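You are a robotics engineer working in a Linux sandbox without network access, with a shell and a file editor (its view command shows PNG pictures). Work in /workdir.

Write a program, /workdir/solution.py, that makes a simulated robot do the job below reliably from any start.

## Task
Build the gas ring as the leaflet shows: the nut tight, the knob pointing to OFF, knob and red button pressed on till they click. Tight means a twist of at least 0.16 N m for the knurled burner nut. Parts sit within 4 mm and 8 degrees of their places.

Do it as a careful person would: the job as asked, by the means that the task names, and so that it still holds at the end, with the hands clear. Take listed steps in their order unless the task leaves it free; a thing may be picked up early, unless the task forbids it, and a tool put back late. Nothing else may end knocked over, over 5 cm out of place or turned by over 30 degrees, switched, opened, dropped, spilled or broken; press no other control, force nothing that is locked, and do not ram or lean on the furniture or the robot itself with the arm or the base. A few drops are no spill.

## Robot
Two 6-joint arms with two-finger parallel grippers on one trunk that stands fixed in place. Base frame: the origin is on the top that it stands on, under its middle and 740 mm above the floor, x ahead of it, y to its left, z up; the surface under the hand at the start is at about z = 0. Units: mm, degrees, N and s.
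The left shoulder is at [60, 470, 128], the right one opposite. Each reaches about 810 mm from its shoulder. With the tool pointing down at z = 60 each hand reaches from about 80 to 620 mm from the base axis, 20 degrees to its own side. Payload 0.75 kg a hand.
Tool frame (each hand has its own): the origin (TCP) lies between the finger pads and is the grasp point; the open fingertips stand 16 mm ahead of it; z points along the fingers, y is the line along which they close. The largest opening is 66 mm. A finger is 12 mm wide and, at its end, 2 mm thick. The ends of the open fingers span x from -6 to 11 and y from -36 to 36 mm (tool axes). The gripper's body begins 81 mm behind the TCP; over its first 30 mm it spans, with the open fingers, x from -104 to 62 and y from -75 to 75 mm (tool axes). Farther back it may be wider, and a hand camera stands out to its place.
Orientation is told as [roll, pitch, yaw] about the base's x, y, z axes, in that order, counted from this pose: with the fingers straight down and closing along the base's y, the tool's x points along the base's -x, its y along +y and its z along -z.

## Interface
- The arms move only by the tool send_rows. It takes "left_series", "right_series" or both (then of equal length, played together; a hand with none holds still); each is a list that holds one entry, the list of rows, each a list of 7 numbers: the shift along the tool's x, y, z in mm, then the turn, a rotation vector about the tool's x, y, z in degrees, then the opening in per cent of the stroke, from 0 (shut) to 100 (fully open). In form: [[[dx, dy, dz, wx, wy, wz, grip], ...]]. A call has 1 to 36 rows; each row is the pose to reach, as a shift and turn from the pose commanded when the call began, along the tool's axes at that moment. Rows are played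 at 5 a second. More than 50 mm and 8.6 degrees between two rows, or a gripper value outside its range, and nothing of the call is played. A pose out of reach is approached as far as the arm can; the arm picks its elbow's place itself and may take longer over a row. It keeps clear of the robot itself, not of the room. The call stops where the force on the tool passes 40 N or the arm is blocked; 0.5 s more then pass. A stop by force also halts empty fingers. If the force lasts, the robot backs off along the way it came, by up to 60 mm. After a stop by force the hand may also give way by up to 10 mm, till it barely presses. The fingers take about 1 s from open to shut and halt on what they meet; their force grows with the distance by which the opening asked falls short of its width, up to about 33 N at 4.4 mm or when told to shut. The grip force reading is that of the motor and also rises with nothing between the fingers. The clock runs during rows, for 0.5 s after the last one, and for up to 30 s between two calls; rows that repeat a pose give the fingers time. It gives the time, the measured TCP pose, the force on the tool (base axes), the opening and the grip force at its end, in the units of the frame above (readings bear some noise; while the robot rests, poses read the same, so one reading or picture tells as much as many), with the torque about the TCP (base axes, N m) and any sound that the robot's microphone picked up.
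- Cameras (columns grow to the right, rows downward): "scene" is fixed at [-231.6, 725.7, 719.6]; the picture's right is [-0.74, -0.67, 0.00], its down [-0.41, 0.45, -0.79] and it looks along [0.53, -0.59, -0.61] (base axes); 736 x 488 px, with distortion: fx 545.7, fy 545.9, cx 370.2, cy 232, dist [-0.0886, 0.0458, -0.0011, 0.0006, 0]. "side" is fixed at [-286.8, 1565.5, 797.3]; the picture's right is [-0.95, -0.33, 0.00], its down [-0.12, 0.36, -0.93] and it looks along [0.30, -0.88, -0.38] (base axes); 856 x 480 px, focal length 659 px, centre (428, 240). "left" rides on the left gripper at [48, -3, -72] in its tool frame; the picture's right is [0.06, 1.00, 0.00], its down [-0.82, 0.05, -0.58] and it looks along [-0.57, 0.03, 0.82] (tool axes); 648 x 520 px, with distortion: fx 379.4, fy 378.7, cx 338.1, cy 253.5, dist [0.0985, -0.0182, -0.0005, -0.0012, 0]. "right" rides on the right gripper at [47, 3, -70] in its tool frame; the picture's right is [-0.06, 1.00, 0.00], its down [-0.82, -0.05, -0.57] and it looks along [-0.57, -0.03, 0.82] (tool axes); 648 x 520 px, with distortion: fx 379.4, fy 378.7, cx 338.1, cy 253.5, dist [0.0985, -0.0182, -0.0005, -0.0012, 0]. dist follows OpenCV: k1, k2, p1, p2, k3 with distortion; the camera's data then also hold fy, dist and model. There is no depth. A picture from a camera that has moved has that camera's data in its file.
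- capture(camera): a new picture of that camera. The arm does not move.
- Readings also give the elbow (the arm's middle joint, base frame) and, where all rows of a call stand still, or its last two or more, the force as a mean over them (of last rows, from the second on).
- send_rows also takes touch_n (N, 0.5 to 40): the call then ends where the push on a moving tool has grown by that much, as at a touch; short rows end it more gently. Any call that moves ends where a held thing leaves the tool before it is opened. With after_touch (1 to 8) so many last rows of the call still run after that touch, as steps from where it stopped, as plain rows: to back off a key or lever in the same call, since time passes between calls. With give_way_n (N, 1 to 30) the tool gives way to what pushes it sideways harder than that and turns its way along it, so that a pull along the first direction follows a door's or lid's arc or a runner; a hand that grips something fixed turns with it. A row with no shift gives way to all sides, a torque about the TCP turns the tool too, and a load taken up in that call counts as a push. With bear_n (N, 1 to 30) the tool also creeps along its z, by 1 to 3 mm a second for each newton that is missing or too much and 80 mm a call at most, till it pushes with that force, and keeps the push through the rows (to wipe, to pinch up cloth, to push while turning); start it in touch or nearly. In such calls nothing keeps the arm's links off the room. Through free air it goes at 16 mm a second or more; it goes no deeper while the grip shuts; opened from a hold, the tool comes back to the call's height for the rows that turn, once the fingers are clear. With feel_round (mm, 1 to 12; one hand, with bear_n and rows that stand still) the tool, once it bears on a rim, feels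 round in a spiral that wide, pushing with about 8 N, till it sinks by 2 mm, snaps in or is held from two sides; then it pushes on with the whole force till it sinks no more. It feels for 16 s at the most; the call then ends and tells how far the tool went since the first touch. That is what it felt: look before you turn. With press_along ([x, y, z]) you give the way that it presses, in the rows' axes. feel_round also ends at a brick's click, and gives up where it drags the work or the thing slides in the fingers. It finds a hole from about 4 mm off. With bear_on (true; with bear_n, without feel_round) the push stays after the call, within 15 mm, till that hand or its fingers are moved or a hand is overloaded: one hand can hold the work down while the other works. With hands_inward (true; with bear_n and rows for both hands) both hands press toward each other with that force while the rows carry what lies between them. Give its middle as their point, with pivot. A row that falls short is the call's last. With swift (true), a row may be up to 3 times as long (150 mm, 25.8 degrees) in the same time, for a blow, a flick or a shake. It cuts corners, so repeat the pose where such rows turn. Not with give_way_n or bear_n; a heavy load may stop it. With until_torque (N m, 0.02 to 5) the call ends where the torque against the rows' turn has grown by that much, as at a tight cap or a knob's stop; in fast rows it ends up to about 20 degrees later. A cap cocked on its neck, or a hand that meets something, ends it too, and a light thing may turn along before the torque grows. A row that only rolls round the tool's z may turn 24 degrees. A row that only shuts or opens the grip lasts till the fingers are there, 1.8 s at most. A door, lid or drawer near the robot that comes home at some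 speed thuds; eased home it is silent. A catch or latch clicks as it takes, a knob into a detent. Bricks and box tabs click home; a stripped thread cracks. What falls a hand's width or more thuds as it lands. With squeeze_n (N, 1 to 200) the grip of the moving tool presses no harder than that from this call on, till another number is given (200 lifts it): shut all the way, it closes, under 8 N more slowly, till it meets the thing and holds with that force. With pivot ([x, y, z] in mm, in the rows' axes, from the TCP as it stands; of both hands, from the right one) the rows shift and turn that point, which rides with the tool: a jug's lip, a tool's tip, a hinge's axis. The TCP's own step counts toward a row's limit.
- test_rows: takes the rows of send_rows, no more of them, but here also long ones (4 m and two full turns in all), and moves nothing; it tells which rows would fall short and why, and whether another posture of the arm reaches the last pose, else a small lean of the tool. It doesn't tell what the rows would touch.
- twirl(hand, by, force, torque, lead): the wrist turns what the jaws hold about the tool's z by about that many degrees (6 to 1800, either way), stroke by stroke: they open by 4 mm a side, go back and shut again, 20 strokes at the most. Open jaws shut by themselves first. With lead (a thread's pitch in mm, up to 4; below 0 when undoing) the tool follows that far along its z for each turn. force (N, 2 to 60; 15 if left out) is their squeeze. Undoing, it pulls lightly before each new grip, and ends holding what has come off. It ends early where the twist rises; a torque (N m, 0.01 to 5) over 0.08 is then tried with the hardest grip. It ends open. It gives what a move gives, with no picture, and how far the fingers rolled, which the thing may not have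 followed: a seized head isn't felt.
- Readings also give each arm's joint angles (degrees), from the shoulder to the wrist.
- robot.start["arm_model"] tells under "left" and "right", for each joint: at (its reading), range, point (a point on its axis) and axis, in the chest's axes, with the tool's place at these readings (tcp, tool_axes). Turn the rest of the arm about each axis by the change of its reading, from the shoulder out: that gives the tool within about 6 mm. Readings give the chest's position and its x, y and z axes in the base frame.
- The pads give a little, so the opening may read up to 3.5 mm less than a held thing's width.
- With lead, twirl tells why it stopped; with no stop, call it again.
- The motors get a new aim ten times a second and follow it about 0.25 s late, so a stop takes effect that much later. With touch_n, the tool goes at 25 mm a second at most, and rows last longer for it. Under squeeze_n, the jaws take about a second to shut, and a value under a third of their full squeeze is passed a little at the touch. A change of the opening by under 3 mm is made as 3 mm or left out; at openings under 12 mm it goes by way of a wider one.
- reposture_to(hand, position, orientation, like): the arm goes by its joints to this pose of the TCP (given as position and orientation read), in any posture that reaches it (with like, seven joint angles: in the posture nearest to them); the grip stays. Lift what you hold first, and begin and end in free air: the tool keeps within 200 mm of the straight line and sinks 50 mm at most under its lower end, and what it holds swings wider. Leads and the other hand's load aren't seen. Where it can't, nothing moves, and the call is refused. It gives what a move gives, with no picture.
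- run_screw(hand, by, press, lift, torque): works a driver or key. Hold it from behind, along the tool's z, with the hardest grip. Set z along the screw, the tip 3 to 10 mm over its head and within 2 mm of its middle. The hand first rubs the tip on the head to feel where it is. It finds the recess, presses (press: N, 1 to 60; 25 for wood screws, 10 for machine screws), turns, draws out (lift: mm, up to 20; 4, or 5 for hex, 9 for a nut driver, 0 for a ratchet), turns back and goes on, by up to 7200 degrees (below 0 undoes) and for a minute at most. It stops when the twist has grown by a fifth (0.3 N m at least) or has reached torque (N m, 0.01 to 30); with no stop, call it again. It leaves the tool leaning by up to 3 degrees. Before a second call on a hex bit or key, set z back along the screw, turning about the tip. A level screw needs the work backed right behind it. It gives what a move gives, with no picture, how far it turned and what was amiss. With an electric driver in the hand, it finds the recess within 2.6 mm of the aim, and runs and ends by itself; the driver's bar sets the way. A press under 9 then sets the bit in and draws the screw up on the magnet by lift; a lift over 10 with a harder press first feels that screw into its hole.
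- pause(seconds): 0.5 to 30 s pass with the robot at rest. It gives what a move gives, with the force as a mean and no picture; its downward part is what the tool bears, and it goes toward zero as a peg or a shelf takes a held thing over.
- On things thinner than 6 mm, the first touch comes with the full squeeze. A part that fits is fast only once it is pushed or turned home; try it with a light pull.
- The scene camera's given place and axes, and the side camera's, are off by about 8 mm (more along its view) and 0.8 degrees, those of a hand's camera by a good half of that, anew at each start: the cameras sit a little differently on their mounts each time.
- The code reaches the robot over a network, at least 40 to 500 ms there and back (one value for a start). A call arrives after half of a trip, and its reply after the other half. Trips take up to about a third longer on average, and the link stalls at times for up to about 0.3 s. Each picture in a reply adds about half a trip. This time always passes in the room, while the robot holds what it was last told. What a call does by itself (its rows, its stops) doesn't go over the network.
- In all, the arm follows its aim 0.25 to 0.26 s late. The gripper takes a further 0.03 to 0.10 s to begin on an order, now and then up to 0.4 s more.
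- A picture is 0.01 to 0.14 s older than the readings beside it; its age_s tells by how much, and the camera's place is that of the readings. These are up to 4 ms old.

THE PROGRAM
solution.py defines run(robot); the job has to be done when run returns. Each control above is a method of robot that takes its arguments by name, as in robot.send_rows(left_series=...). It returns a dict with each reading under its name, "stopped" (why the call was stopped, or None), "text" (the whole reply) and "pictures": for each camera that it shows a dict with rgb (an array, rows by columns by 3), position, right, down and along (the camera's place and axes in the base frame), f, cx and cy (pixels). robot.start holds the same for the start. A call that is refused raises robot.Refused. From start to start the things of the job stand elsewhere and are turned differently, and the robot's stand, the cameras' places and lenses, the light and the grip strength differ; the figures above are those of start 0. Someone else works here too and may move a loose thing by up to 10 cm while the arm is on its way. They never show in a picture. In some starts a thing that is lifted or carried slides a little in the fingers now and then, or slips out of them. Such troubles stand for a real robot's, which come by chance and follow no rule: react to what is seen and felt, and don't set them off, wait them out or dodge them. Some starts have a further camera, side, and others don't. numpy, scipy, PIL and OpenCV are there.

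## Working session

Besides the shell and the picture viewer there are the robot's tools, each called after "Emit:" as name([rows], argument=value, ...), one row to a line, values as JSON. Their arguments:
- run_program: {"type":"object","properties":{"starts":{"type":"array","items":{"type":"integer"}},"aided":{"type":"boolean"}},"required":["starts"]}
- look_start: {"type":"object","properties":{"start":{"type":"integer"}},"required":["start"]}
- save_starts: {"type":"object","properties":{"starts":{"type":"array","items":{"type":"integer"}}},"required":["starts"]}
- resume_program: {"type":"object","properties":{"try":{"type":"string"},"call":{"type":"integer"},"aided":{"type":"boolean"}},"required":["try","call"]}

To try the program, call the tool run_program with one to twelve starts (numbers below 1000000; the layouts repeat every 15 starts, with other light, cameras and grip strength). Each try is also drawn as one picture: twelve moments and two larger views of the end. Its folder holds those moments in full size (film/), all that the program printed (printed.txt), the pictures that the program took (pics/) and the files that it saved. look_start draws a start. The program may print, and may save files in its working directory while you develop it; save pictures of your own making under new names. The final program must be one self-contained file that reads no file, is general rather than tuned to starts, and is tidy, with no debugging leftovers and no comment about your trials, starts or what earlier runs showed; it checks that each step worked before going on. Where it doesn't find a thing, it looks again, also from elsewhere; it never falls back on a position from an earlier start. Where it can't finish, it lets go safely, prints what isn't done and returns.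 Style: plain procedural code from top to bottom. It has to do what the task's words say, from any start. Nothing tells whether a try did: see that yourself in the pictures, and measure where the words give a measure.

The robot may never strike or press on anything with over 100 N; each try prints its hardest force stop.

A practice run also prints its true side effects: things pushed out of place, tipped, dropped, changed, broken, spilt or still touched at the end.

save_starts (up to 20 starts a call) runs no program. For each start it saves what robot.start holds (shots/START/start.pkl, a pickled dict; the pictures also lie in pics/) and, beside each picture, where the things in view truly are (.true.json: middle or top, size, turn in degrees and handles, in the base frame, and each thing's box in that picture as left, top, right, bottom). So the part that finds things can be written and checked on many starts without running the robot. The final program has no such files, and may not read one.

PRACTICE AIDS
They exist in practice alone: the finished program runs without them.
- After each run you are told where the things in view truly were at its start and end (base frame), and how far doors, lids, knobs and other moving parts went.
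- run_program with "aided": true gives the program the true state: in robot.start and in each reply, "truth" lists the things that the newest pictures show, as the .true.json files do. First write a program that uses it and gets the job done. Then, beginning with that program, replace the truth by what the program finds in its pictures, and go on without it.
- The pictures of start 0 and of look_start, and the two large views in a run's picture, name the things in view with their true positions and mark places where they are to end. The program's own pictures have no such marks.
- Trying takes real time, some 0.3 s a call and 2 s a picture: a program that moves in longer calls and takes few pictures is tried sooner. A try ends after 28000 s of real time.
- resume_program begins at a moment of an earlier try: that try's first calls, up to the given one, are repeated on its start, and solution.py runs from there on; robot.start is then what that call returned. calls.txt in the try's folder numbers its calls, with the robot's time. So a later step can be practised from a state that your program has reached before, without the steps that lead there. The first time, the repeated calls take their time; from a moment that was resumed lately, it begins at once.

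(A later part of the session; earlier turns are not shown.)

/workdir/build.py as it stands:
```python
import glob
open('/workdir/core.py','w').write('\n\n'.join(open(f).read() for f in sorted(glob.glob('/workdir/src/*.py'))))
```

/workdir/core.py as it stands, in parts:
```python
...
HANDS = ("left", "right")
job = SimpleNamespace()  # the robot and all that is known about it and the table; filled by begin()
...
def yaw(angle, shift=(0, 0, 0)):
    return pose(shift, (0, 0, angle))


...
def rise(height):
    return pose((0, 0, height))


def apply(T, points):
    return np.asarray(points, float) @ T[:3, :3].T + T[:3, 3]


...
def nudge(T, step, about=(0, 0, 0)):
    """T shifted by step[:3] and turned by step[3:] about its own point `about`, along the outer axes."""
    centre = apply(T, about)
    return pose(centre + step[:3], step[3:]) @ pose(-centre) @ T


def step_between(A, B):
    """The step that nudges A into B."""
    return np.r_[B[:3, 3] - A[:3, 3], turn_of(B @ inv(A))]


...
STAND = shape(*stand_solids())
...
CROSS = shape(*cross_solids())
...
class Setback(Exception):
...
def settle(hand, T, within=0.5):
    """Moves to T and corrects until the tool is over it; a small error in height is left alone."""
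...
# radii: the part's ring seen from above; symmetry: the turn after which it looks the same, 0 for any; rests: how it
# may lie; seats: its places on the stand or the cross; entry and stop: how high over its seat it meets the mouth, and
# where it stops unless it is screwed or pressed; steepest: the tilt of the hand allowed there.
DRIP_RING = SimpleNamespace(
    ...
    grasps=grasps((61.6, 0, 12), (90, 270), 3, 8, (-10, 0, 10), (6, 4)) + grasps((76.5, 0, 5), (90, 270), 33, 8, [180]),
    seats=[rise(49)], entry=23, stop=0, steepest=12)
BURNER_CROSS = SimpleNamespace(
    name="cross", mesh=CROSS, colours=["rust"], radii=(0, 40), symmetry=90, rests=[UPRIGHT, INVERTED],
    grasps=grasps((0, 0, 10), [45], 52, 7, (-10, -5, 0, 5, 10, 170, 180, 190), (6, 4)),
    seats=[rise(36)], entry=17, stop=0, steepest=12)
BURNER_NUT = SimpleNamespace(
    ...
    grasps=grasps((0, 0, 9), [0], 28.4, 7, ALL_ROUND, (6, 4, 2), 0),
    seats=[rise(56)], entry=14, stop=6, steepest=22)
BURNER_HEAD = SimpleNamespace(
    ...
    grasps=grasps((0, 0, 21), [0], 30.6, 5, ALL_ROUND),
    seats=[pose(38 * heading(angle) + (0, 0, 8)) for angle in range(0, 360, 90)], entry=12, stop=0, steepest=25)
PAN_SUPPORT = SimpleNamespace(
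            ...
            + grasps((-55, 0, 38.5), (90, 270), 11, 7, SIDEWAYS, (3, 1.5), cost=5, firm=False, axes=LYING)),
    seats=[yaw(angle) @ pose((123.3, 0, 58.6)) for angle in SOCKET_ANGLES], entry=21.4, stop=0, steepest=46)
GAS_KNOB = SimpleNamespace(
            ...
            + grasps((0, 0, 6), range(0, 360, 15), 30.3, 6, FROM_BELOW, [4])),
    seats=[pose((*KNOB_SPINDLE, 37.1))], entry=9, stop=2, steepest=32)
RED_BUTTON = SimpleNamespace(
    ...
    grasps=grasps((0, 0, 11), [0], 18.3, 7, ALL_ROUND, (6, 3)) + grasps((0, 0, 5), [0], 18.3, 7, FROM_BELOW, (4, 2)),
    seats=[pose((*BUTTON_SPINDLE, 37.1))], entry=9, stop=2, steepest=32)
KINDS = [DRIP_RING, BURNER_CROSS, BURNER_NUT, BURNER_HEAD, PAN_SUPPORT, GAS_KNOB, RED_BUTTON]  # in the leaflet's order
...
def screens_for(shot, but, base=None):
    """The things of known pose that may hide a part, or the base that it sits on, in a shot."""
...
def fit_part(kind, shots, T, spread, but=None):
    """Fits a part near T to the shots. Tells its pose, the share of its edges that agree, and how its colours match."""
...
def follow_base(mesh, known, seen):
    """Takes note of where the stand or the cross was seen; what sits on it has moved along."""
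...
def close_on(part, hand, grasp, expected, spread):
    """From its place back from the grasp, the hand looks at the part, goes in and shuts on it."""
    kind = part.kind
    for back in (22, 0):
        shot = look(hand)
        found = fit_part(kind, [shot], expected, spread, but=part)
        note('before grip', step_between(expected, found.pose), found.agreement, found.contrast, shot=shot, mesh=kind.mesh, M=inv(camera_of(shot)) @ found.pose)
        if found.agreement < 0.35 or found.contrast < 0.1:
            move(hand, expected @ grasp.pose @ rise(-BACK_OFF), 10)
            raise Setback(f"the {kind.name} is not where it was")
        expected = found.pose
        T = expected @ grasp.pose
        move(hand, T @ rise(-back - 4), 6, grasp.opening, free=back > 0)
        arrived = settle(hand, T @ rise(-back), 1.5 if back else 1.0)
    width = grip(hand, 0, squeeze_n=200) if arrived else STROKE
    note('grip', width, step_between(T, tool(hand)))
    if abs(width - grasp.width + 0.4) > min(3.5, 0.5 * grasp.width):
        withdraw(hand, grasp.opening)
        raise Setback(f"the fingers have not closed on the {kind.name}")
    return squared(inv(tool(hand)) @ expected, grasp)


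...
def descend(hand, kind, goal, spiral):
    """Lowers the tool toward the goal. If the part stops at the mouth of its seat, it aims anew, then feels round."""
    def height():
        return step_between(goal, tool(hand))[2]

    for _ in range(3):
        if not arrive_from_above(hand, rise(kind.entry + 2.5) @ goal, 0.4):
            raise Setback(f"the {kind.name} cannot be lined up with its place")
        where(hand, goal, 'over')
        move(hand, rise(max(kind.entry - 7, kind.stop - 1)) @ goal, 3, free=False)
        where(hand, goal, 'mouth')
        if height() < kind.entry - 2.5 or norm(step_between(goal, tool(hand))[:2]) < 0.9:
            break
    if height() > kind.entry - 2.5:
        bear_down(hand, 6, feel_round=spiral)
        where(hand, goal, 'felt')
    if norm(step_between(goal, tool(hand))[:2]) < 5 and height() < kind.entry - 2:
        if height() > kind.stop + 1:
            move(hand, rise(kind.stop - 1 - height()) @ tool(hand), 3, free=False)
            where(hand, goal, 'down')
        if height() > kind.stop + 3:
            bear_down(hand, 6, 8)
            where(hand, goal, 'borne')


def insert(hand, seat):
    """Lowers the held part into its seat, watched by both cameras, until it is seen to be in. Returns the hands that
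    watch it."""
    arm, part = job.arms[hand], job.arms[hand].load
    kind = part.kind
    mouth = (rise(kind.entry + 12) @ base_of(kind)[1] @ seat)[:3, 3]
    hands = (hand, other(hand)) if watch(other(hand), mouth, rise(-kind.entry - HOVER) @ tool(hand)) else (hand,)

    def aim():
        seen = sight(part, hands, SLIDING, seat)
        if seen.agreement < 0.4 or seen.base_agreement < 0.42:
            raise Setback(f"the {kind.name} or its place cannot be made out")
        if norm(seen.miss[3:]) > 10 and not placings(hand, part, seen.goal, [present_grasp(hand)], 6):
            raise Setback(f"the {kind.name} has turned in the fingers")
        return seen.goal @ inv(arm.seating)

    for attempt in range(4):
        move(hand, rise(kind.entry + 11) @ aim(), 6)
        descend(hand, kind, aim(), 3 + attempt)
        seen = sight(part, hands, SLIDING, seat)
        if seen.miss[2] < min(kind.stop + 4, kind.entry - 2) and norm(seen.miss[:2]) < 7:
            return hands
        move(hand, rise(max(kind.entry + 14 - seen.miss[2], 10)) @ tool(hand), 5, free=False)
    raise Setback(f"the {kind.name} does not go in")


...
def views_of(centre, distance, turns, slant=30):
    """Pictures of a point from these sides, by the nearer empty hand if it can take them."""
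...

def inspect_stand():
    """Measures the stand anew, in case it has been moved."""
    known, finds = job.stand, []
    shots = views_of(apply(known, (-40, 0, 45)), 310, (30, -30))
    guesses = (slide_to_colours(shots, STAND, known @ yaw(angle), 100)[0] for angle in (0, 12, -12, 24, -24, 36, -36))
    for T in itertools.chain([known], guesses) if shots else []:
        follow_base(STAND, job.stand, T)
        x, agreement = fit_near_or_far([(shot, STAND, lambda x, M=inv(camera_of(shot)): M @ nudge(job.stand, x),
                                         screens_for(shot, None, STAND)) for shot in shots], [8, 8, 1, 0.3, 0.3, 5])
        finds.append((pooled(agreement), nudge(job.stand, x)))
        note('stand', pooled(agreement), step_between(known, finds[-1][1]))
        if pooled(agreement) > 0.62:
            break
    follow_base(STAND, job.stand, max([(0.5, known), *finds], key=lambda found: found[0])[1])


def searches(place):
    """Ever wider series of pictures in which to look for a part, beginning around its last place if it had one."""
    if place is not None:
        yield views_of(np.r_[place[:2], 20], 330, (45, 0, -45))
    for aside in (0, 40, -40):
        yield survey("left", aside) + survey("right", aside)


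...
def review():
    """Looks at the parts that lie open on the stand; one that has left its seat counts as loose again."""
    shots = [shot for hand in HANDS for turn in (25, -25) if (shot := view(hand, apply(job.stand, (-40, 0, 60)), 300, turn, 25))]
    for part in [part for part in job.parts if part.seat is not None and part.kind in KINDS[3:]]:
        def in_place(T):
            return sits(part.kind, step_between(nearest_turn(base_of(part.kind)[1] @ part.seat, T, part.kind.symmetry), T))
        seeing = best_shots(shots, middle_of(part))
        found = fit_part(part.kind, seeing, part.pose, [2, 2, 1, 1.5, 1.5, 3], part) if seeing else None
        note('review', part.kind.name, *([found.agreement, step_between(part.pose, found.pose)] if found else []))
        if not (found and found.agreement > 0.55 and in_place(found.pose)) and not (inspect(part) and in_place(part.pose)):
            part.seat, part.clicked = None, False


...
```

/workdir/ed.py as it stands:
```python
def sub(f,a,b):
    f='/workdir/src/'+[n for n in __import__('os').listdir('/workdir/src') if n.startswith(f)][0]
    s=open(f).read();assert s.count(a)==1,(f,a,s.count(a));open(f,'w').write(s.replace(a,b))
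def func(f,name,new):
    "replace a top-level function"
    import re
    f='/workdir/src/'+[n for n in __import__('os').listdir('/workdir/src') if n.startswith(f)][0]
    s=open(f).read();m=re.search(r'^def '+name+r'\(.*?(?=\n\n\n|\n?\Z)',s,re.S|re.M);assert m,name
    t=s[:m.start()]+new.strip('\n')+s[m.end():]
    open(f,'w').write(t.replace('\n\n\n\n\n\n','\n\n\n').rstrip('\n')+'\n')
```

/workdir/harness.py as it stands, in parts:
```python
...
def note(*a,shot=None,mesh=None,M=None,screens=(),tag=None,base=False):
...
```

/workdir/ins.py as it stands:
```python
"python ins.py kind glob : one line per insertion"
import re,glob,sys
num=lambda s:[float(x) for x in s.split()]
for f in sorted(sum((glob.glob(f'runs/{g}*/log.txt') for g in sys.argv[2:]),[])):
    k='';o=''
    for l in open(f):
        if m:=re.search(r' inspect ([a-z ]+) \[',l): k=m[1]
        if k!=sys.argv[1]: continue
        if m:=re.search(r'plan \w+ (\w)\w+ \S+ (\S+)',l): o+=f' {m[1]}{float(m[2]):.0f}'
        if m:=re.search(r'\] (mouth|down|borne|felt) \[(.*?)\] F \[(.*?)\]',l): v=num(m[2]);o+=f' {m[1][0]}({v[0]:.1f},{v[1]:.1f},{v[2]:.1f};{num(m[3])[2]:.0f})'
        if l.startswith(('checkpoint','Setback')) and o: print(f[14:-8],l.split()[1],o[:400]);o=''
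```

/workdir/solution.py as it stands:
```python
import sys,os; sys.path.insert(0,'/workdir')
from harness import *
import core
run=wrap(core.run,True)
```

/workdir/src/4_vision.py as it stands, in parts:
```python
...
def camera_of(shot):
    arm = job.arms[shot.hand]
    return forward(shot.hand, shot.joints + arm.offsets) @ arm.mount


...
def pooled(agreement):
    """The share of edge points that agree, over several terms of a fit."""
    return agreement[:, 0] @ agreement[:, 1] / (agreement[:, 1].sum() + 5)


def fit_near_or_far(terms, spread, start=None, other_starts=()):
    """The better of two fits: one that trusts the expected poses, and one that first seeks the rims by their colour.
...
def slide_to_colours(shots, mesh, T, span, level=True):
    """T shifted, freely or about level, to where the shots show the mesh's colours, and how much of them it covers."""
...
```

```bash
cd /workdir && cat > /tmp/e.py <<'EOF'
import sys; sys.path.insert(0,'/workdir')
from ed import *
sub('7','''# may lie; seats: its places on the stand or the cross; entry and stop: how high over its seat it meets the mouth, and
# where it stops unless it is screwed or pressed; steepest: the tilt of the hand allowed there.''','''# may lie; seats: its places on the stand or the cross; entry, inside and stop: how high over its seat it meets the mouth,
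# is past it, and stops unless it is screwed or pressed; steepest: the tilt of the hand allowed there.''')
sub('7','entry=23, stop=0','entry=23, inside=20.5, stop=0')
sub('7','entry=17, stop=0','entry=17, inside=14.5, stop=0')
sub('7','entry=14, stop=6','entry=14, inside=11.5, stop=6')
sub('7','entry=12, stop=0','entry=12, inside=9.5, stop=0')
sub('7','entry=21.4, stop=0','entry=21.4, inside=16.5, stop=0')
sub('7','KNOB_SPINDLE, 37.1))], entry=9,','KNOB_SPINDLE, 37.1))], entry=9, inside=6.5,')
sub('7','BUTTON_SPINDLE, 37.1))], entry=9,','BUTTON_SPINDLE, 37.1))], entry=9, inside=6.5,')
sub('9','if height() < kind.entry - 2.5 or norm','if height() < kind.inside or norm')
sub('9','if height() > kind.entry - 2.5:','if height() > kind.inside:')
sub('9','and height() < kind.entry - 2:','and height() < kind.inside + 0.5:')
sub('9','min(kind.stop + 4, kind.entry - 2)','min(kind.stop + 4, kind.inside + 0.5)')
sub('9','''        arrived = settle(hand, T @ rise(-back), 1.5 if back else 1.0)
''','''        arrived = settle(hand, T @ rise(-back), 1.5 if back else 1.0)
        if not arrived:
            break
''')
func('a','inspect_stand','''
def inspect_stand():
    """Measures the stand and the cross on it anew, in case they have been moved."""
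    known, finds = job.stand, []
    shots = views_of(apply(known, (-40, 0, 45)), 310, (30, -30))
    if not shots:
        return
    guesses = (slide_to_colours(shots, STAND, known @ yaw(angle), 100)[0] for angle in (0, 12, -12, 24, -24, 36, -36))
    for T in itertools.chain([known], guesses):
        follow_base(STAND, job.stand, T)
        x, agreement = fit_near_or_far([(shot, STAND, lambda x, M=inv(camera_of(shot)): M @ nudge(job.stand, x),
                                         screens_for(shot, None, STAND)) for shot in shots], [8, 8, 1, 0.3, 0.3, 5])
        finds.append((pooled(agreement), nudge(job.stand, x)))
        note('stand', pooled(agreement), step_between(known, finds[-1][1]))
        if pooled(agreement) > 0.62:
            break
    follow_base(STAND, job.stand, max([(0.5, known), *finds], key=lambda found: found[0])[1])
    for cross in [part for part in job.parts if part.kind is BURNER_CROSS and part.seat is not None]:
        found = fit_part(BURNER_CROSS, shots, cross.pose, [1, 1, 0.5, 0.3, 0.3, 6], cross)
        note('cross', found.agreement, step_between(cross.pose, found.pose))
        if found.agreement > 0.5:
            follow_base(CROSS, cross.pose, found.pose)
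''')
sub('a','''    shots = [shot for hand in HANDS for turn in (25, -25)''','''    inspect_stand()
    shots = [shot for hand in HANDS for turn in (25, -25)''')
EOF
python /tmp/e.py && python build.py && python ins.py head 039 | cut -c1-140; python ins.py cross 039;python ins.py nut 039; python ins.py knob 039; python ins.py button 039; cat src/4_vision.py
```

```text
60 4  r9 m(0.2,-0.3,2.8;1) d(-0.4,0.3,0.3;2)
60 5  r18 m(0.1,-0.4,4.9;2) d(0.4,0.2,1.0;5)
60 6  r2 m(-0.4,0.7,7.1;1) d(-0.3,1.2,0.3;2)
60 7  r1 m(0.3,-0.5,5.2;0) d(0.1,-0.2,0.7;1)
61 4  r18 m(0.0,-0.4,5.4;1) d(0.3,-0.0,0.8;4)
61 5  r18 m(-0.4,0.1,6.1;1) d(-0.5,0.5,1.1;2)
61 6  r1 m(0.1,-0.2,3.5;0) d(0.3,-0.9,0.7;12)
61 7  r10 m(-0.1,0.0,4.2;2) d(0.5,0.4,0.3;8)
62 4  r14 m(-0.4,-0.5,4.5;0) d(-0.4,-0.1,0.6;2)
62 5  r19 m(0.5,-0.5,4.7;1) d(0.8,-0.1,1.2;3)
62 6  r9 m(-0.2,-0.1,2.7;-0) d(-0.7,0.5,0.5;11)
62 7  r1 m(-0.0,-0.5,4.7;2) d(0.0,-0.5,1.0;12)
63 4  r19 m(-0.4,-0.1,3.4;2) d(-0.2,0.3,0.8;6)
63 5  r19 m(-0.3,0.1,5.1;2) d(-0.2,0.9,0.7;9)
63 6  r0 m(-0.1,1.2,6.6;1) d(-0.0,2.0,1.4;1)
63 7  r1 m(-0.3,0.0,5.2;2) d(-0.1,0.1,0.3;4)
64 4  r19 m(0.4,-0.2,5.0;1) d(0.3,-0.1,0.4;4)
64 5  r19 m(0.9,1.4,11.4;-0) m(-0.1,0.7,4.2;2) d(-0.3,0.8,0.9;12)
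64 the  r9
64 the  r21
64 6  r11 m(-0.0,0.2,6.3;1) d(1.4,0.2,3.7;10) b(1.4,0.1,3.7;7)
64 7  r5 m(0.1,-0.2,3.4;1) d(0.2,0.1,1.0;14)
65 4  r2 m(-0.1,-0.2,5.5;1) d(-0.1,-0.2,0.3;2)
65 5  r19 m(0.1,0.8,6.7;2) d(-0.5,1.1,0.8;9)
65 6  r9 m(0.0,0.5,9.7;2) f(0.9,0.1,0.1;2)
65 7  r1 m(-0.4,-0.6,5.0;2) d(-0.5,-0.7,0.8;13)
66 4  r19 m(0.1,0.6,7.4;2) d(0.3,0.6,1.8;2)
66 the  r20
66 5  r1 m(-0.4,-0.3,4.9;2) d(-0.6,-0.1,0.5;3)
66 6  r8 m(0.4,0.2,6.0;2) d(-0.2,-0.1,-0.1;10)
66 the  r20 r0
66 7  r0 m(-1.2,-0.0,5.8;3) d(-1.0,-0.6,0.6;5)
67 4  r19 m(0.2,0.9,9.4;5) d(0.3,1.0,8.9;14) b(0.5,1.1,0.2;9)
67 5  r0 m(0.1,-0.7,5.3;2) d(0.4,-0.5,0.8;8)
67 6  r9 m(-0.2,0.4,6.6;0) d(-0.6,0.2,1.2;3)
67 7  r1 m(-0.4,0.2,6.5;1) d(-0.6,0.0,1.3;0)
68 4  r18 m(-0.4,-1.2,3.1;2) d(0.2,-0.7,0.1;9)
68 5  r19 m(-0.1,-0.1,3.5;1) d(0.4,1.1,0.7;3)
68 6  r8 m(0.5,-0.5,3.8;1) d(0.6,-0.5,-0.1;4)
68 7  r6 m(0.0,0.4,4.6;1) d(0.2,0.9,0.6;6)
69 4  r18 m(0.1,0.3,7.1;2) d(0.0,0.3,1.3;3)
69 5  r18 m(-0.4,-0.9,3.6;2) d(-0.2,-0.2,0.3;10)
69 6  r9 m(0.2,0.6,5.0;2) d(0.4,1.1,0.6;4)
69 7  r9 m(0.5,-0.0,4.9;1) d(0.9,0.2,1.4;8)
70 4  r18 m(-0.1,0.7,6.7;2) d(-0.1,0.8,1.1;2)
70 the  r18
70 5  r9 m(-0.2,0.0,6.1;1) d(-0.1,-0.6,0.6;5)
70 6  r8 m(-0.3,-0.7,2.7;2) d(-0.0,-0.4,0.5;12)
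70 7  r9 m(-0.1,-0.3,4.1;0) d(-0.6,-0.3,0.9;2)
70 12  l12 m(-0.2,-0.3,5.5;1) d(0.1,-1.2,1.0;3)
71 4  r18 m(0.0,-0.3,6.0;0) d(0.6,0.4,1.0;2)
71 5  r19 m(-0.4,-0.8,7.0;2) d(-0.2,-0.6,2.8;1)
71 6  r1 m(-1.0,0.0,6.9;-0) d(-0.3,-0.3,0.1;12)
71 7  r2 m(0.4,0.5,7.2;1) d(0.4,0.7,1.6;3)
60 2  r6 m(0.5,-0.1,9.6;-0) d(0.5,0.1,-0.1;4)
61 2  r9 m(0.2,-0.2,9.5;-0) d(0.1,-0.3,0.5;4)
62 2  r10 m(0.5,0.5,10.1;-1) d(0.9,0.7,0.2;6)
63 2  r5 m(-0.2,-0.3,10.1;0) d(0.3,0.3,2.3;11)
64 2  r5 m(1.2,0.4,10.8;-0) d(0.7,-0.3,0.1;-1)
65 2  r7 m(-0.1,0.4,10.2;-1) d(-0.0,0.7,0.4;4)
66 2  r10 m(-0.4,0.5,10.1;-1) d(0.1,0.7,0.7;-1)
67 2  r10 m(0.4,0.3,13.5;-1) d(0.5,0.7,3.2;-1) b(0.0,-0.2,-0.2;0)
68 2  r6 m(1.0,-0.0,12.7;-0) d(0.9,0.7,3.1;-1) b(0.5,-0.1,-0.1;-1)
69 2  r9 m(0.2,0.2,12.1;-2) d(0.5,0.5,0.2;1)
70 2  r5 m(1.2,0.9,14.7;12) m(0.1,0.4,10.5;-1) d(0.6,0.6,-0.2;-0)
71 2  r5 m(0.1,0.6,10.9;-1) d(0.6,0.8,0.1;1)
60 3  l8 m(-0.3,-0.3,5.8;8)
61 3  l1 m(-0.5,-0.1,6.3;2)
62 3  l1 m(0.2,-0.3,7.1;2) d(0.5,-0.1,6.3;13)
63 3  l2 m(0.1,0.1,7.1;2) d(0.5,0.1,5.4;3)
64 the  l2
64 3  l11 m(0.9,0.0,7.3;1) d(0.7,-0.1,4.6;2)
65 3  l3 m(-0.1,0.5,6.7;2)
66 3  l16 m(0.1,0.5,9.6;15) d(0.2,0.4,9.4;15) b(0.3,0.4,9.4;17)
67 3  l2 m(-0.5,-0.2,7.1;2) d(-0.2,-0.3,6.0;8)
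68 3  l10 m(0.4,0.2,6.9;2)
69 3  l2 m(0.3,-0.3,6.4;1)
70 3  l1 m(-0.3,-0.4,8.3;2) d(0.1,-0.4,6.2;4)
71 3  l4 m(0.7,-0.4,6.5;2)
60 12  l6 m(0.3,-0.4,8.3;17) f(-0.1,-0.4,0.9;2)
62 12  l4 m(0.1,-0.5,3.2;2) d(0.0,-0.4,1.7;2)
63 12  l5 m(-0.4,0.0,2.7;2)
64 12  l19 m(0.0,0.0,1.2;2)
65 the  l9 l0
65 12  l0 m(-0.2,-0.1,2.7;2)
66 12  l1 m(-0.1,-0.3,8.2;16) f(-0.3,-0.3,0.4;8)
67 12  l3 m(0.1,-0.0,2.1;1)
68 12  l17 m(0.1,0.2,2.6;1)
69 12  l19 m(0.1,-0.6,9.4;19) f(-0.1,-0.4,-0.1;-0)
70 12  l29 m(-0.4,-0.7,2.6;2)
71 12  l4 m(-0.9,-0.9,9.3;19) m(-0.1,0.3,1.9;2)
60 13  l1 m(-0.7,0.4,1.5;2)
62 13  l1 m(-0.0,0.9,1.4;0)
63 13  l4 m(0.5,-0.3,7.3;18) f(-0.3,0.7,-1.4;2)
64 13  l1 m(-0.3,1.0,4.0;2) d(-0.4,0.8,2.3;2)
65 13  l11 m(-0.5,-1.9,9.3;11) m(-0.1,-0.5,2.6;2)
66 13  l1 m(-0.2,-0.3,8.7;17) f(-0.3,0.0,0.8;7)
67 13  l16 m(0.0,0.5,1.7;2)
68 13  l1 m(-0.1,-0.1,8.2;15) f(-0.2,0.6,-1.1;5)
69 13  l1 m(0.5,-0.5,9.0;17) f(-0.4,-0.1,0.3;7)
70 13  l1 m(1.4,-0.7,7.7;17) m(1.3,-0.5,7.5;12) m(1.0,-0.4,3.2;2) d(0.8,-0.3,2.0;4)
71 13  l10 m(0.7,-1.7,9.2;15) m(0.1,-0.0,8.1;18) f(-0.3,0.3,-0.9;7)
# ---------------------------------------------------------------- pictures

# A tone is (warmth, greenness, brightness), counted from the mat's own tone. Each colour is a few clusters of tones,
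# given by their mean and their spread.
COLOURS = {
    "mat": [(0.0, 0.0, 0.1, 0.04, 0.015, 0.45), (0.05, 0.01, -0.5, 0.07, 0.025, 0.5)],
    "wood": [(0.24, -0.1, 0.85, 0.12, 0.03, 0.17), (0.38, -0.125, 0.45, 0.09, 0.02, 0.22),
             (0.5, -0.1, 0.2, 0.07, 0.02, 0.25), (0.62, -0.09, -0.15, 0.08, 0.02, 0.3),
             (0.8, -0.06, -0.7, 0.12, 0.03, 0.4)],
    "blue": [(-0.53, -0.1, -0.2, 0.12, 0.025, 0.45), (-0.69, -0.07, -0.4, 0.08, 0.02, 0.35),
             (-0.65, -0.02, -0.9, 0.24, 0.03, 0.5)],
    "grey": [(-0.09, -0.13, -0.25, 0.06, 0.015, 0.45), (0.05, -0.125, -0.9, 0.11, 0.022, 0.5)],
    "black": [(-0.09, -0.17, -0.9, 0.06, 0.02, 0.55), (0.03, -0.15, -1.3, 0.1, 0.04, 0.4),
              (0.05, -0.17, -2.0, 0.2, 0.04, 0.5)],
    "rust": [(0.25, -0.16, -0.45, 0.08, 0.015, 0.4), (0.26, -0.15, -1.1, 0.1, 0.025, 0.5)],
    "brass": [(0.8, 0.16, 0.3, 0.2, 0.05, 0.4), (1.2, 0.22, -0.3, 0.15, 0.04, 0.4), (1.35, 0.32, -0.9, 0.37, 0.12, 0.5)],
    "red": [(0.6, -0.37, 0.0, 0.28, 0.07, 0.7), (1.05, -0.58, -0.2, 0.21, 0.08, 0.4),
            (1.47, -0.7, -0.5, 0.2, 0.05, 0.4), (1.5, -0.54, -1.1, 0.26, 0.08, 0.5)],
    "white": [(0.01, -0.13, 0.7, 0.09, 0.02, 0.25), (0.15, -0.115, 0.25, 0.1, 0.015, 0.4)],
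    "steel": [(0.01, -0.14, 0.3, 0.08, 0.02, 0.5), (0.2, -0.12, -0.35, 0.11, 0.02, 0.5)],
}
GROUNDS = ("mat", "wood", "blue")
TONE_LOW, TONE_STEP, TONE_COUNT = np.array([-1.5, -0.8, -2.6]), np.array([0.03, 0.015, 0.15]), (128, 96, 26)


def colour_tables():
    """For each colour and each cell of the tone space, how surely that tone shows the colour; the last entry
    stands for burnt-out pixels."""
    cells = TONE_LOW + TONE_STEP * (np.indices(TONE_COUNT).reshape(3, -1).T + 0.5)
    density = {colour: sum(np.exp(-0.5 * np.square((cells - c[:3]) / c[3:]).sum(1)) / np.prod(c[3:])
                           for c in clusters) / len(clusters) for colour, clusters in COLOURS.items()}
    weight = {colour: 1 if colour in GROUNDS else 0.04 for colour in COLOURS}
    total = sum(weight[colour] * density[colour] for colour in COLOURS) + 0.3
    burnt_out = {"white": 0.5, "wood": 0.6, "steel": 0.5}
    return {colour: np.float32(np.r_[own / (total + (1 - weight[colour]) * own), burnt_out.get(colour, 0)])
            for colour, own in density.items()}


COLOUR_TABLES = colour_tables()


def tones_of(rgb):
    red, green, blue = cv2.split(np.log(cv2.GaussianBlur(rgb.astype(np.float32), (0, 0), 1.0) + 4))
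    return cv2.merge([red - blue, green - (red + blue) / 2, (red + green + blue) / 3])


def mat_tone(tones):
    """The colour of the mat in a picture, or None if little of it shows."""
    sample = tones[::3, ::3].reshape(-1, 3)
    green = sample[(np.abs(sample[:, 0] - 0.1) < 0.25) & (np.abs(sample[:, 1] - 0.17) < 0.07) & (sample[:, 2] > 3.5)]
    return np.median(green, axis=0) if len(green) > 0.04 * len(sample) else None


def tone_cells(tones):
    cells = np.moveaxis(((tones - TONE_LOW) / TONE_STEP).astype(np.int32), -1, 0)
    return np.ravel_multi_index(cells, TONE_COUNT, mode="clip").astype(np.int32)


def camera_of(shot):
    arm = job.arms[shot.hand]
    return forward(shot.hand, shot.joints + arm.offsets) @ arm.mount


def finger_mask(shot):
    mask = np.zeros(shot.image.shape[:2], np.uint8)
    to_camera = inv(job.arms[shot.hand].mount)
    for _, vertices, faces in finger_solids(shot.width, base=True):
        pixels = project(shot.lens, apply(to_camera, surface_points(vertices[faces], 8)))
        cv2.fillConvexPoly(mask, cv2.convexHull(np.clip(pixels, -3000, 3000).astype(np.int32)), 1)
    return cv2.dilate(mask, np.ones((7, 7), np.uint8)) > 0


def look(hand):
    arm = job.arms[hand]
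    picture = job.robot.capture(camera=hand)["pictures"][hand]
    lens = SimpleNamespace(fx=picture["f"], fy=picture.get("fy", picture["f"]), cx=picture["cx"], cy=picture["cy"],
                           dist=np.array(picture.get("dist", np.zeros(5)), float))
    if arm.mount is None:
        given = pose(picture["position"])
        given[:3, :3] = Rotation.from_matrix(np.c_[picture["right"], picture["down"], picture["along"]]).as_matrix()
        arm.mount = arm.given_mount = inv(arm.read) @ given
    tones = tones_of(picture["rgb"])
    tone = mat_tone(tones)
    if tone is not None:
        arm.tones.append(tone)
    shot = SimpleNamespace(hand=hand, lens=lens, joints=arm.joints, width=arm.width,
                           image=cv2.GaussianBlur(picture["rgb"], (0, 0), 0.6),
                           cells=tone_cells(tones - np.median(arm.tones or [(0.08, 0.16, 4.7)], axis=0)))
    shot.cells[shot.image.min(2) > 225] = -1
    shot.blocked = finger_mask(shot)
    return shot


def likeness(shot, colour):
    """For each pixel, from 0 to 1, how surely it shows this colour."""
    return COLOUR_TABLES[colour][shot.cells]


def clearness(shot, points):
    """For each point, from 0 to 1, how well the shot shows it: not if the stand is in the way or the light too bright."""
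    local = apply(inv(camera_of(shot)), points)
    seen, clear = in_picture(shot, local), np.zeros(len(points))
    column, row = np.round(project(shot.lens, local[seen])).astype(int).T
    cells = shot.cells[row, column]
    clear[seen] = np.where(cells < 0, 0.2, 1.01 - COLOUR_TABLES["blue"][cells])
    return clear


def in_picture(shot, points):
    """Which points, given in the camera's axes, lie in the picture and not behind the fingers."""
    pixels = np.round(project(shot.lens, points)).astype(int)
    size = np.array(shot.blocked.shape[::-1])
    inside = (pixels > 3).all(1) & (pixels < size - 4).all(1) & (norm(points[:, :2], axis=1) < 1.3 * points[:, 2])
    inside[inside] = ~shot.blocked[pixels[inside, 1], pixels[inside, 0]]
    return inside


def hidden(mesh, M, points):
    """Which points lie behind a mesh; M and the points are in the camera's axes."""
    quads, normals = apply(M, mesh.vertices)[mesh.faces], mesh.normals @ M[:3, :3].T
    distance = (quads[:, 0] * normals).sum(1)
    facing = (distance < 0) & (quads[:, :, 2].min(1) > 5)
    quads, normals, distance = quads[facing], normals[facing], distance[facing]
    ranges = norm(points, axis=1)
    rays = points / ranges[:, None]
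    through = np.ones((len(points), len(quads)), bool)
    for k in range(4):
        through &= rays @ np.cross(quads[:, k], quads[:, (k + 1) % 4]).T <= 1e-9
    i, j = np.nonzero(through)
    behind = np.zeros(len(points), bool)
    behind[i[distance[j] / np.minimum((rays[i] * normals[j]).sum(1), -1e-9) < ranges[i] - 0.6]] = True
    return behind


def visible_edges(shot, mesh, M, screens=()):
    """Points along the edges of a mesh that show in the shot, with their pixels and outward normals."""
    vertices = apply(M, mesh.vertices)
    front = (vertices[mesh.faces[:, 0]] * (mesh.normals @ M[:3, :3].T)).sum(1) < 0
    a, b, face, twin = mesh.edges.T
    rim = front[face] != front[twin]
    shown = np.nonzero((rim | mesh.sharp & front[face]) & (np.maximum(vertices[a, 2], vertices[b, 2]) > 15))[0]
    ranges = np.maximum(norm(vertices[a[shown]] + vertices[b[shown]], axis=1) / 2, 40)
    lengths = norm(vertices[a[shown]] - vertices[b[shown]], axis=1) * shot.lens.fx / ranges
    ends = np.r_[0, np.cumsum(lengths)]
    along = np.arange(0.5, ends[-1], np.clip(ends[-1] / 900, 2.5, 7))
    k = np.searchsorted(ends, along) - 1
    edge, share = shown[k], (along - ends[k]) / lengths[k]
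    runs = mesh.vertices[b[edge]] - mesh.vertices[a[edge]]
    points = mesh.vertices[a[edge]] + runs * share[:, None]
    keep = in_picture(shot, apply(M, points))
    for screen, S in [(mesh, M), *screens]:
        keep[keep] = ~hidden(screen, S, apply(M, points[keep]))
    edge, points, runs = edge[keep], points[keep], runs[keep]
    pixels = project(shot.lens, apply(M, points))
    runs = project(shot.lens, apply(M, points + 0.1 * runs / norm(runs, axis=1, keepdims=True))) - pixels
    runs *= (np.where(front[face[edge]], 1, -1) / (norm(runs, axis=1) + 1e-9))[:, None]
    return SimpleNamespace(points=points, pixels=pixels, normals=np.c_[-runs[:, 1], runs[:, 0]], rim=rim[edge],
                           colours=mesh.colours[np.where(front[face[edge]], face[edge], twin[edge])])


def slopes(image, edges, reach):
    """How an image changes along the normals of edge points, at each half pixel within reach."""
    offsets = np.arange(-reach - 1.5, reach + 1.6, 0.5)
    total = 0
    for side in (-1.5, 0, 1.5):
        centres = edges.pixels + side * edges.normals[:, ::-1] * (1, -1)
        grid = (centres[:, None] + edges.normals[:, None] * offsets[:, None]).astype(np.float32)
        total = total + np.float32(cv2.remap(image, grid, None, cv2.INTER_LINEAR, borderMode=cv2.BORDER_REPLICATE))
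    return offsets[2:-2], (total[:, 4:] + total[:, 3:-1] - total[:, 1:-3] - total[:, :-4]) / 6


def match_edges(shot, mesh, M, reach, screens=()):
    """Finds the picture's edge near each edge point. A long reach takes only rims, by their colour."""
    edges = visible_edges(shot, mesh, M, screens)
    edges.found, edges.offsets = np.zeros(len(edges.points), bool), np.zeros(len(edges.points))
    if len(edges.points) == 0:
        return edges
    offsets, change = slopes(shot.image, edges, reach)
    strength = norm(change, axis=2)
    if reach > 6:
        strength[:] = 0
        for colour in set(edges.colours[edges.rim]) & set(COLOURS):
            own = edges.rim & (edges.colours == colour)
            strength[own] = -30 * slopes(likeness(shot, colour), edges, reach)[1][own]
    before, middle, after = strength[:, :-2], strength[:, 1:-1], strength[:, 2:]
    peaks = np.where((middle >= before) & (middle > after) & (middle > 4), middle, 0)
    best = (np.sqrt(peaks) * np.exp(-(offsets[1:-1] / reach) ** 2)).argmax(1)
    before, middle, after, peak = (v[np.arange(len(best)), best] for v in (before, middle, after, peaks))
    edges.found = peak > 0
    edges.offsets = offsets[1:-1][best] + 0.25 * (before - after) / np.minimum(before - 2 * middle + after, -1e-6)
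    return edges


def fit(terms, spread, reaches, start=None):
    """Fits meshes to pictures. Each term is (shot, mesh, place, screens): place(x) gives the mesh's pose in the
    camera's axes for the unknowns x, which are expected within `spread` of zero. Returns x and, for each term,
    the share of its edge points that meet an edge of the picture, and their number."""
    spread = np.array(spread, float)
    x = np.zeros(len(spread)) if start is None else np.array(start, float)
    for reach in reaches:
        rows, misses, weights, agreement = [], [], [], []
        for shot, mesh, place, screens in terms:
            M = place(x)
            edges = match_edges(shot, mesh, M, reach, screens)
            agreement.append((np.sum(edges.found & (np.abs(edges.offsets) < 1.2)) / max(len(edges.found), 1),
                              len(edges.found)))
            points, pixels, normals = (v[edges.found] for v in (edges.points, edges.pixels, edges.normals))
            moved = np.array([apply(place(x + step), points) for step in 0.01 * np.eye(len(x))])
            rows.append(((project(shot.lens, moved) - pixels) * normals).sum(2).T / 0.01)
            misses.append(edges.offsets[edges.found])
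            weights.append(np.full(len(points), min(0.4, 60 / max(len(points), 1)) * (3 / max(reach, 3))))
        rows, misses, weights = np.concatenate(rows), np.concatenate(misses), np.concatenate(weights)
        step = np.zeros(len(x))
        for scale in np.array([1, 0.5, 0.3, 0.25, 0.25, 0.25]) * reach:
            weighted = rows.T * (weights / (1 + ((rows @ step - misses) / scale) ** 2))
            step = np.linalg.solve(weighted @ rows + np.diag(spread ** -2), weighted @ misses - x / spread ** 2)
        x = x + step
    return x, np.array(agreement)


def pooled(agreement):
    """The share of edge points that agree, over several terms of a fit."""
    return agreement[:, 0] @ agreement[:, 1] / (agreement[:, 1].sum() + 5)


def fit_near_or_far(terms, spread, start=None, other_starts=()):
    """The better of two fits: one that trusts the expected poses, and one that first seeks the rims by their colour.
    While a term agrees badly, the other starts are tried as well."""
    def merit(found):
        return found[1][:, 0] @ np.sqrt(found[1][:, 1])

    best = max((fit(terms, spread, reaches, start) for reaches in [(6, 5, 4, 3, 3), (16, 12, 8, 6, 4, 3, 3)]), key=merit)
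    for start in other_starts:
        if best[1][:, 0].min() < 0.65:
            found = fit(terms, spread, (12, 8, 6, 5, 4, 3, 3), np.r_[start, np.zeros(len(spread) - len(start))])
            best = found if merit(found) > 1.1 * merit(best) else best
    return best


def match_colours(shot, mesh, T, span):
    """Slides the mesh's coloured silhouette over the picture by up to `span` pixels. Tells the pixel of its centre
    where it fits best, the area in square mm that speaks for it less that against it (votes), its whole area, and by
    how much its colours show more inside it than around it (contrast)."""
    M = inv(camera_of(shot)) @ T
    vertices, centre = apply(M, mesh.vertices), apply(M, mesh.centre)
    pixels = np.clip(project(shot.lens, vertices), -300, np.array(shot.blocked.shape[::-1]) + 300)
    corner = np.floor(pixels.min(0)).astype(int) - 6
    size = (np.ceil((pixels.max(0) - corner) / 2) + 4).astype(int)
    names, labels = np.unique(mesh.colours, return_inverse=True)
    quads, canvas = vertices[mesh.faces], np.zeros(2 * size[::-1], np.uint8)
    front = np.nonzero((quads[:, 0] * (mesh.normals @ M[:3, :3].T)).sum(1) < 0)[0]
    polygons = np.round((pixels - corner) * 16).astype(np.int32)[mesh.faces]
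    for k in front[np.argsort(-norm(quads[front].mean(1), axis=1) + 100 * mesh.painted[front])]:
        cv2.fillConvexPoly(canvas, polygons[k], int(labels[k]) + 1, shift=4)
    canvas = canvas[::2, ::2]
    wanted = [corner[k] - span + 2 * np.arange(size[k] + span) for k in (1, 0)]
    window = np.ix_(*(np.clip(wanted[k], 0, shot.blocked.shape[k] - 1) for k in (0, 1)))
    shown = ~shot.blocked[window] & (window[0] == wanted[0][:, None]) & (window[1] == wanted[1])
    likes = {label + 1: COLOUR_TABLES[colour][shot.cells[window]] for label, colour in enumerate(names)
             if colour in COLOURS and (canvas == label + 1).any()}
    votes = sum((cv2.matchTemplate((2 * like - 1) * shown, np.float32(canvas == label), cv2.TM_CCORR)
                 for label, like in likes.items()), np.zeros((span + 1, span + 1)))
    row, column = np.unravel_index(votes.argmax(), votes.shape)
    under = np.s_[row:row + size[1], column:column + size[0]]
    like = np.max([np.zeros(shown.shape), *likes.values()], axis=0)[under]
    away = cv2.distanceTransform(np.uint8(canvas == 0), cv2.DIST_L2, 3)
    inside, around = (like[shown[under] & band] for band in (away == 0, (away > 1) & (away < 3.5)))
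    cell = (2 * centre[2] / shot.lens.fx) ** 2
    return SimpleNamespace(pixel=project(shot.lens, centre) + 2 * np.array([column, row]) - span,
                           votes=votes.max() * cell, area=max(np.count_nonzero(canvas), 1) * cell,
                           contrast=inside.sum() / (len(inside) + 1) - around.sum() / (len(around) + 1))


def ports_agree(shots, mesh, T):
    """A head's outline is nearly round from any side, so its tilt shows best in its two rings of dark ports. Returns
    the share of the dark dots on it that lie on these rings, and 1 for any other mesh."""
    stray, total = 0.0, 0.5
    for shot in shots if mesh is HEAD else []:
        M = inv(camera_of(shot)) @ T @ rise(CAP_HEIGHT)
        centre, scale = M[:3, 3], shot.lens.fx / max(M[2, 3], 60)
        corner = np.maximum(project(shot.lens, centre) - 20 * scale, 0).astype(int)
        window = tuple(slice(first, first + int(40 * scale)) for first in corner[::-1])
        if shot.blocked[window].all():
            continue
        kernel = np.ones((int(1.3 * scale) * 2 + 3,) * 2)
        light = cv2.GaussianBlur(np.log(np.float32(shot.image[window]).sum(2) + 30), (0, 0), scale / 4)
        dark = cv2.morphologyEx(light, cv2.MORPH_BLACKHAT, kernel) * ~shot.blocked[window]
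        dots = dark == cv2.dilate(dark, kernel)
        rays = rays_through(shot.lens, np.argwhere(dots)[:, ::-1] + corner)
        aside = np.minimum(norm(np.cross(rays, centre), axis=1), CAP_RADIUS)
        points = rays * (rays @ centre - np.sqrt(CAP_RADIUS ** 2 - aside ** 2))[:, None] - centre
        angles = np.degrees(np.arccos(np.clip(points @ M[:3, 2] / CAP_RADIUS, -1, 1)))
        weights = np.clip(dark[dots] - 0.3, 0, 0.5) * (aside < 13) * (angles < 130)
        stray += weights @ np.clip((np.abs(angles[:, None] - PORT_ANGLES).min(1) - 5) / 5, 0, 1)
        total += weights.sum()
    return 1 - stray / total


def slide_to_colours(shots, mesh, T, span, level=True):
    """T shifted, freely or about level, to where the shots show the mesh's colours, and how much of them it covers."""
    centre = apply(T, mesh.centre)
    normal = np.diag([1e-4, 1e-4, 0.5 if level else 1e-4])
    target, total = normal @ centre, 0
    for shot in shots:
        camera = camera_of(shot)
        reach = int(span * shot.lens.fx / norm(centre - camera[:3, 3]) / 2) * 2
        match = match_colours(shot, mesh, T, reach)
        ray = camera[:3, :3] @ rays_through(shot.lens, match.pixel)[0]
        across = (np.eye(3) - np.outer(ray, ray)) * np.clip(match.votes / match.area, 0.01, 1) ** 2
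        normal, target, total = normal + across, target + across @ camera[:3, 3], total + match.votes
    T = pose(np.linalg.solve(normal, target) - centre) @ T
    return T, total / len(shots) * ports_agree(shots, mesh, T)
```

```bash
cd /workdir && cat > /tmp/e.py <<'EOF'
import sys; sys.path.insert(0,'/workdir')
from ed import *
sub('7','entry=12, inside=9.5','entry=12, inside=8.5')
sub('7','KNOB_SPINDLE, 37.1))], entry=9, inside=6.5,','KNOB_SPINDLE, 37.1))], entry=9, inside=6,')
sub('7','BUTTON_SPINDLE, 37.1))], entry=9, inside=6.5,','BUTTON_SPINDLE, 37.1))], entry=9, inside=6,')
EOF
python /tmp/e.py && python final.py && python -c "import solution" && df -h /workdir | tail -1
```

```text
1973 lines; longest 133
/dev/vda        252G  7.1G   75G   9% /
```

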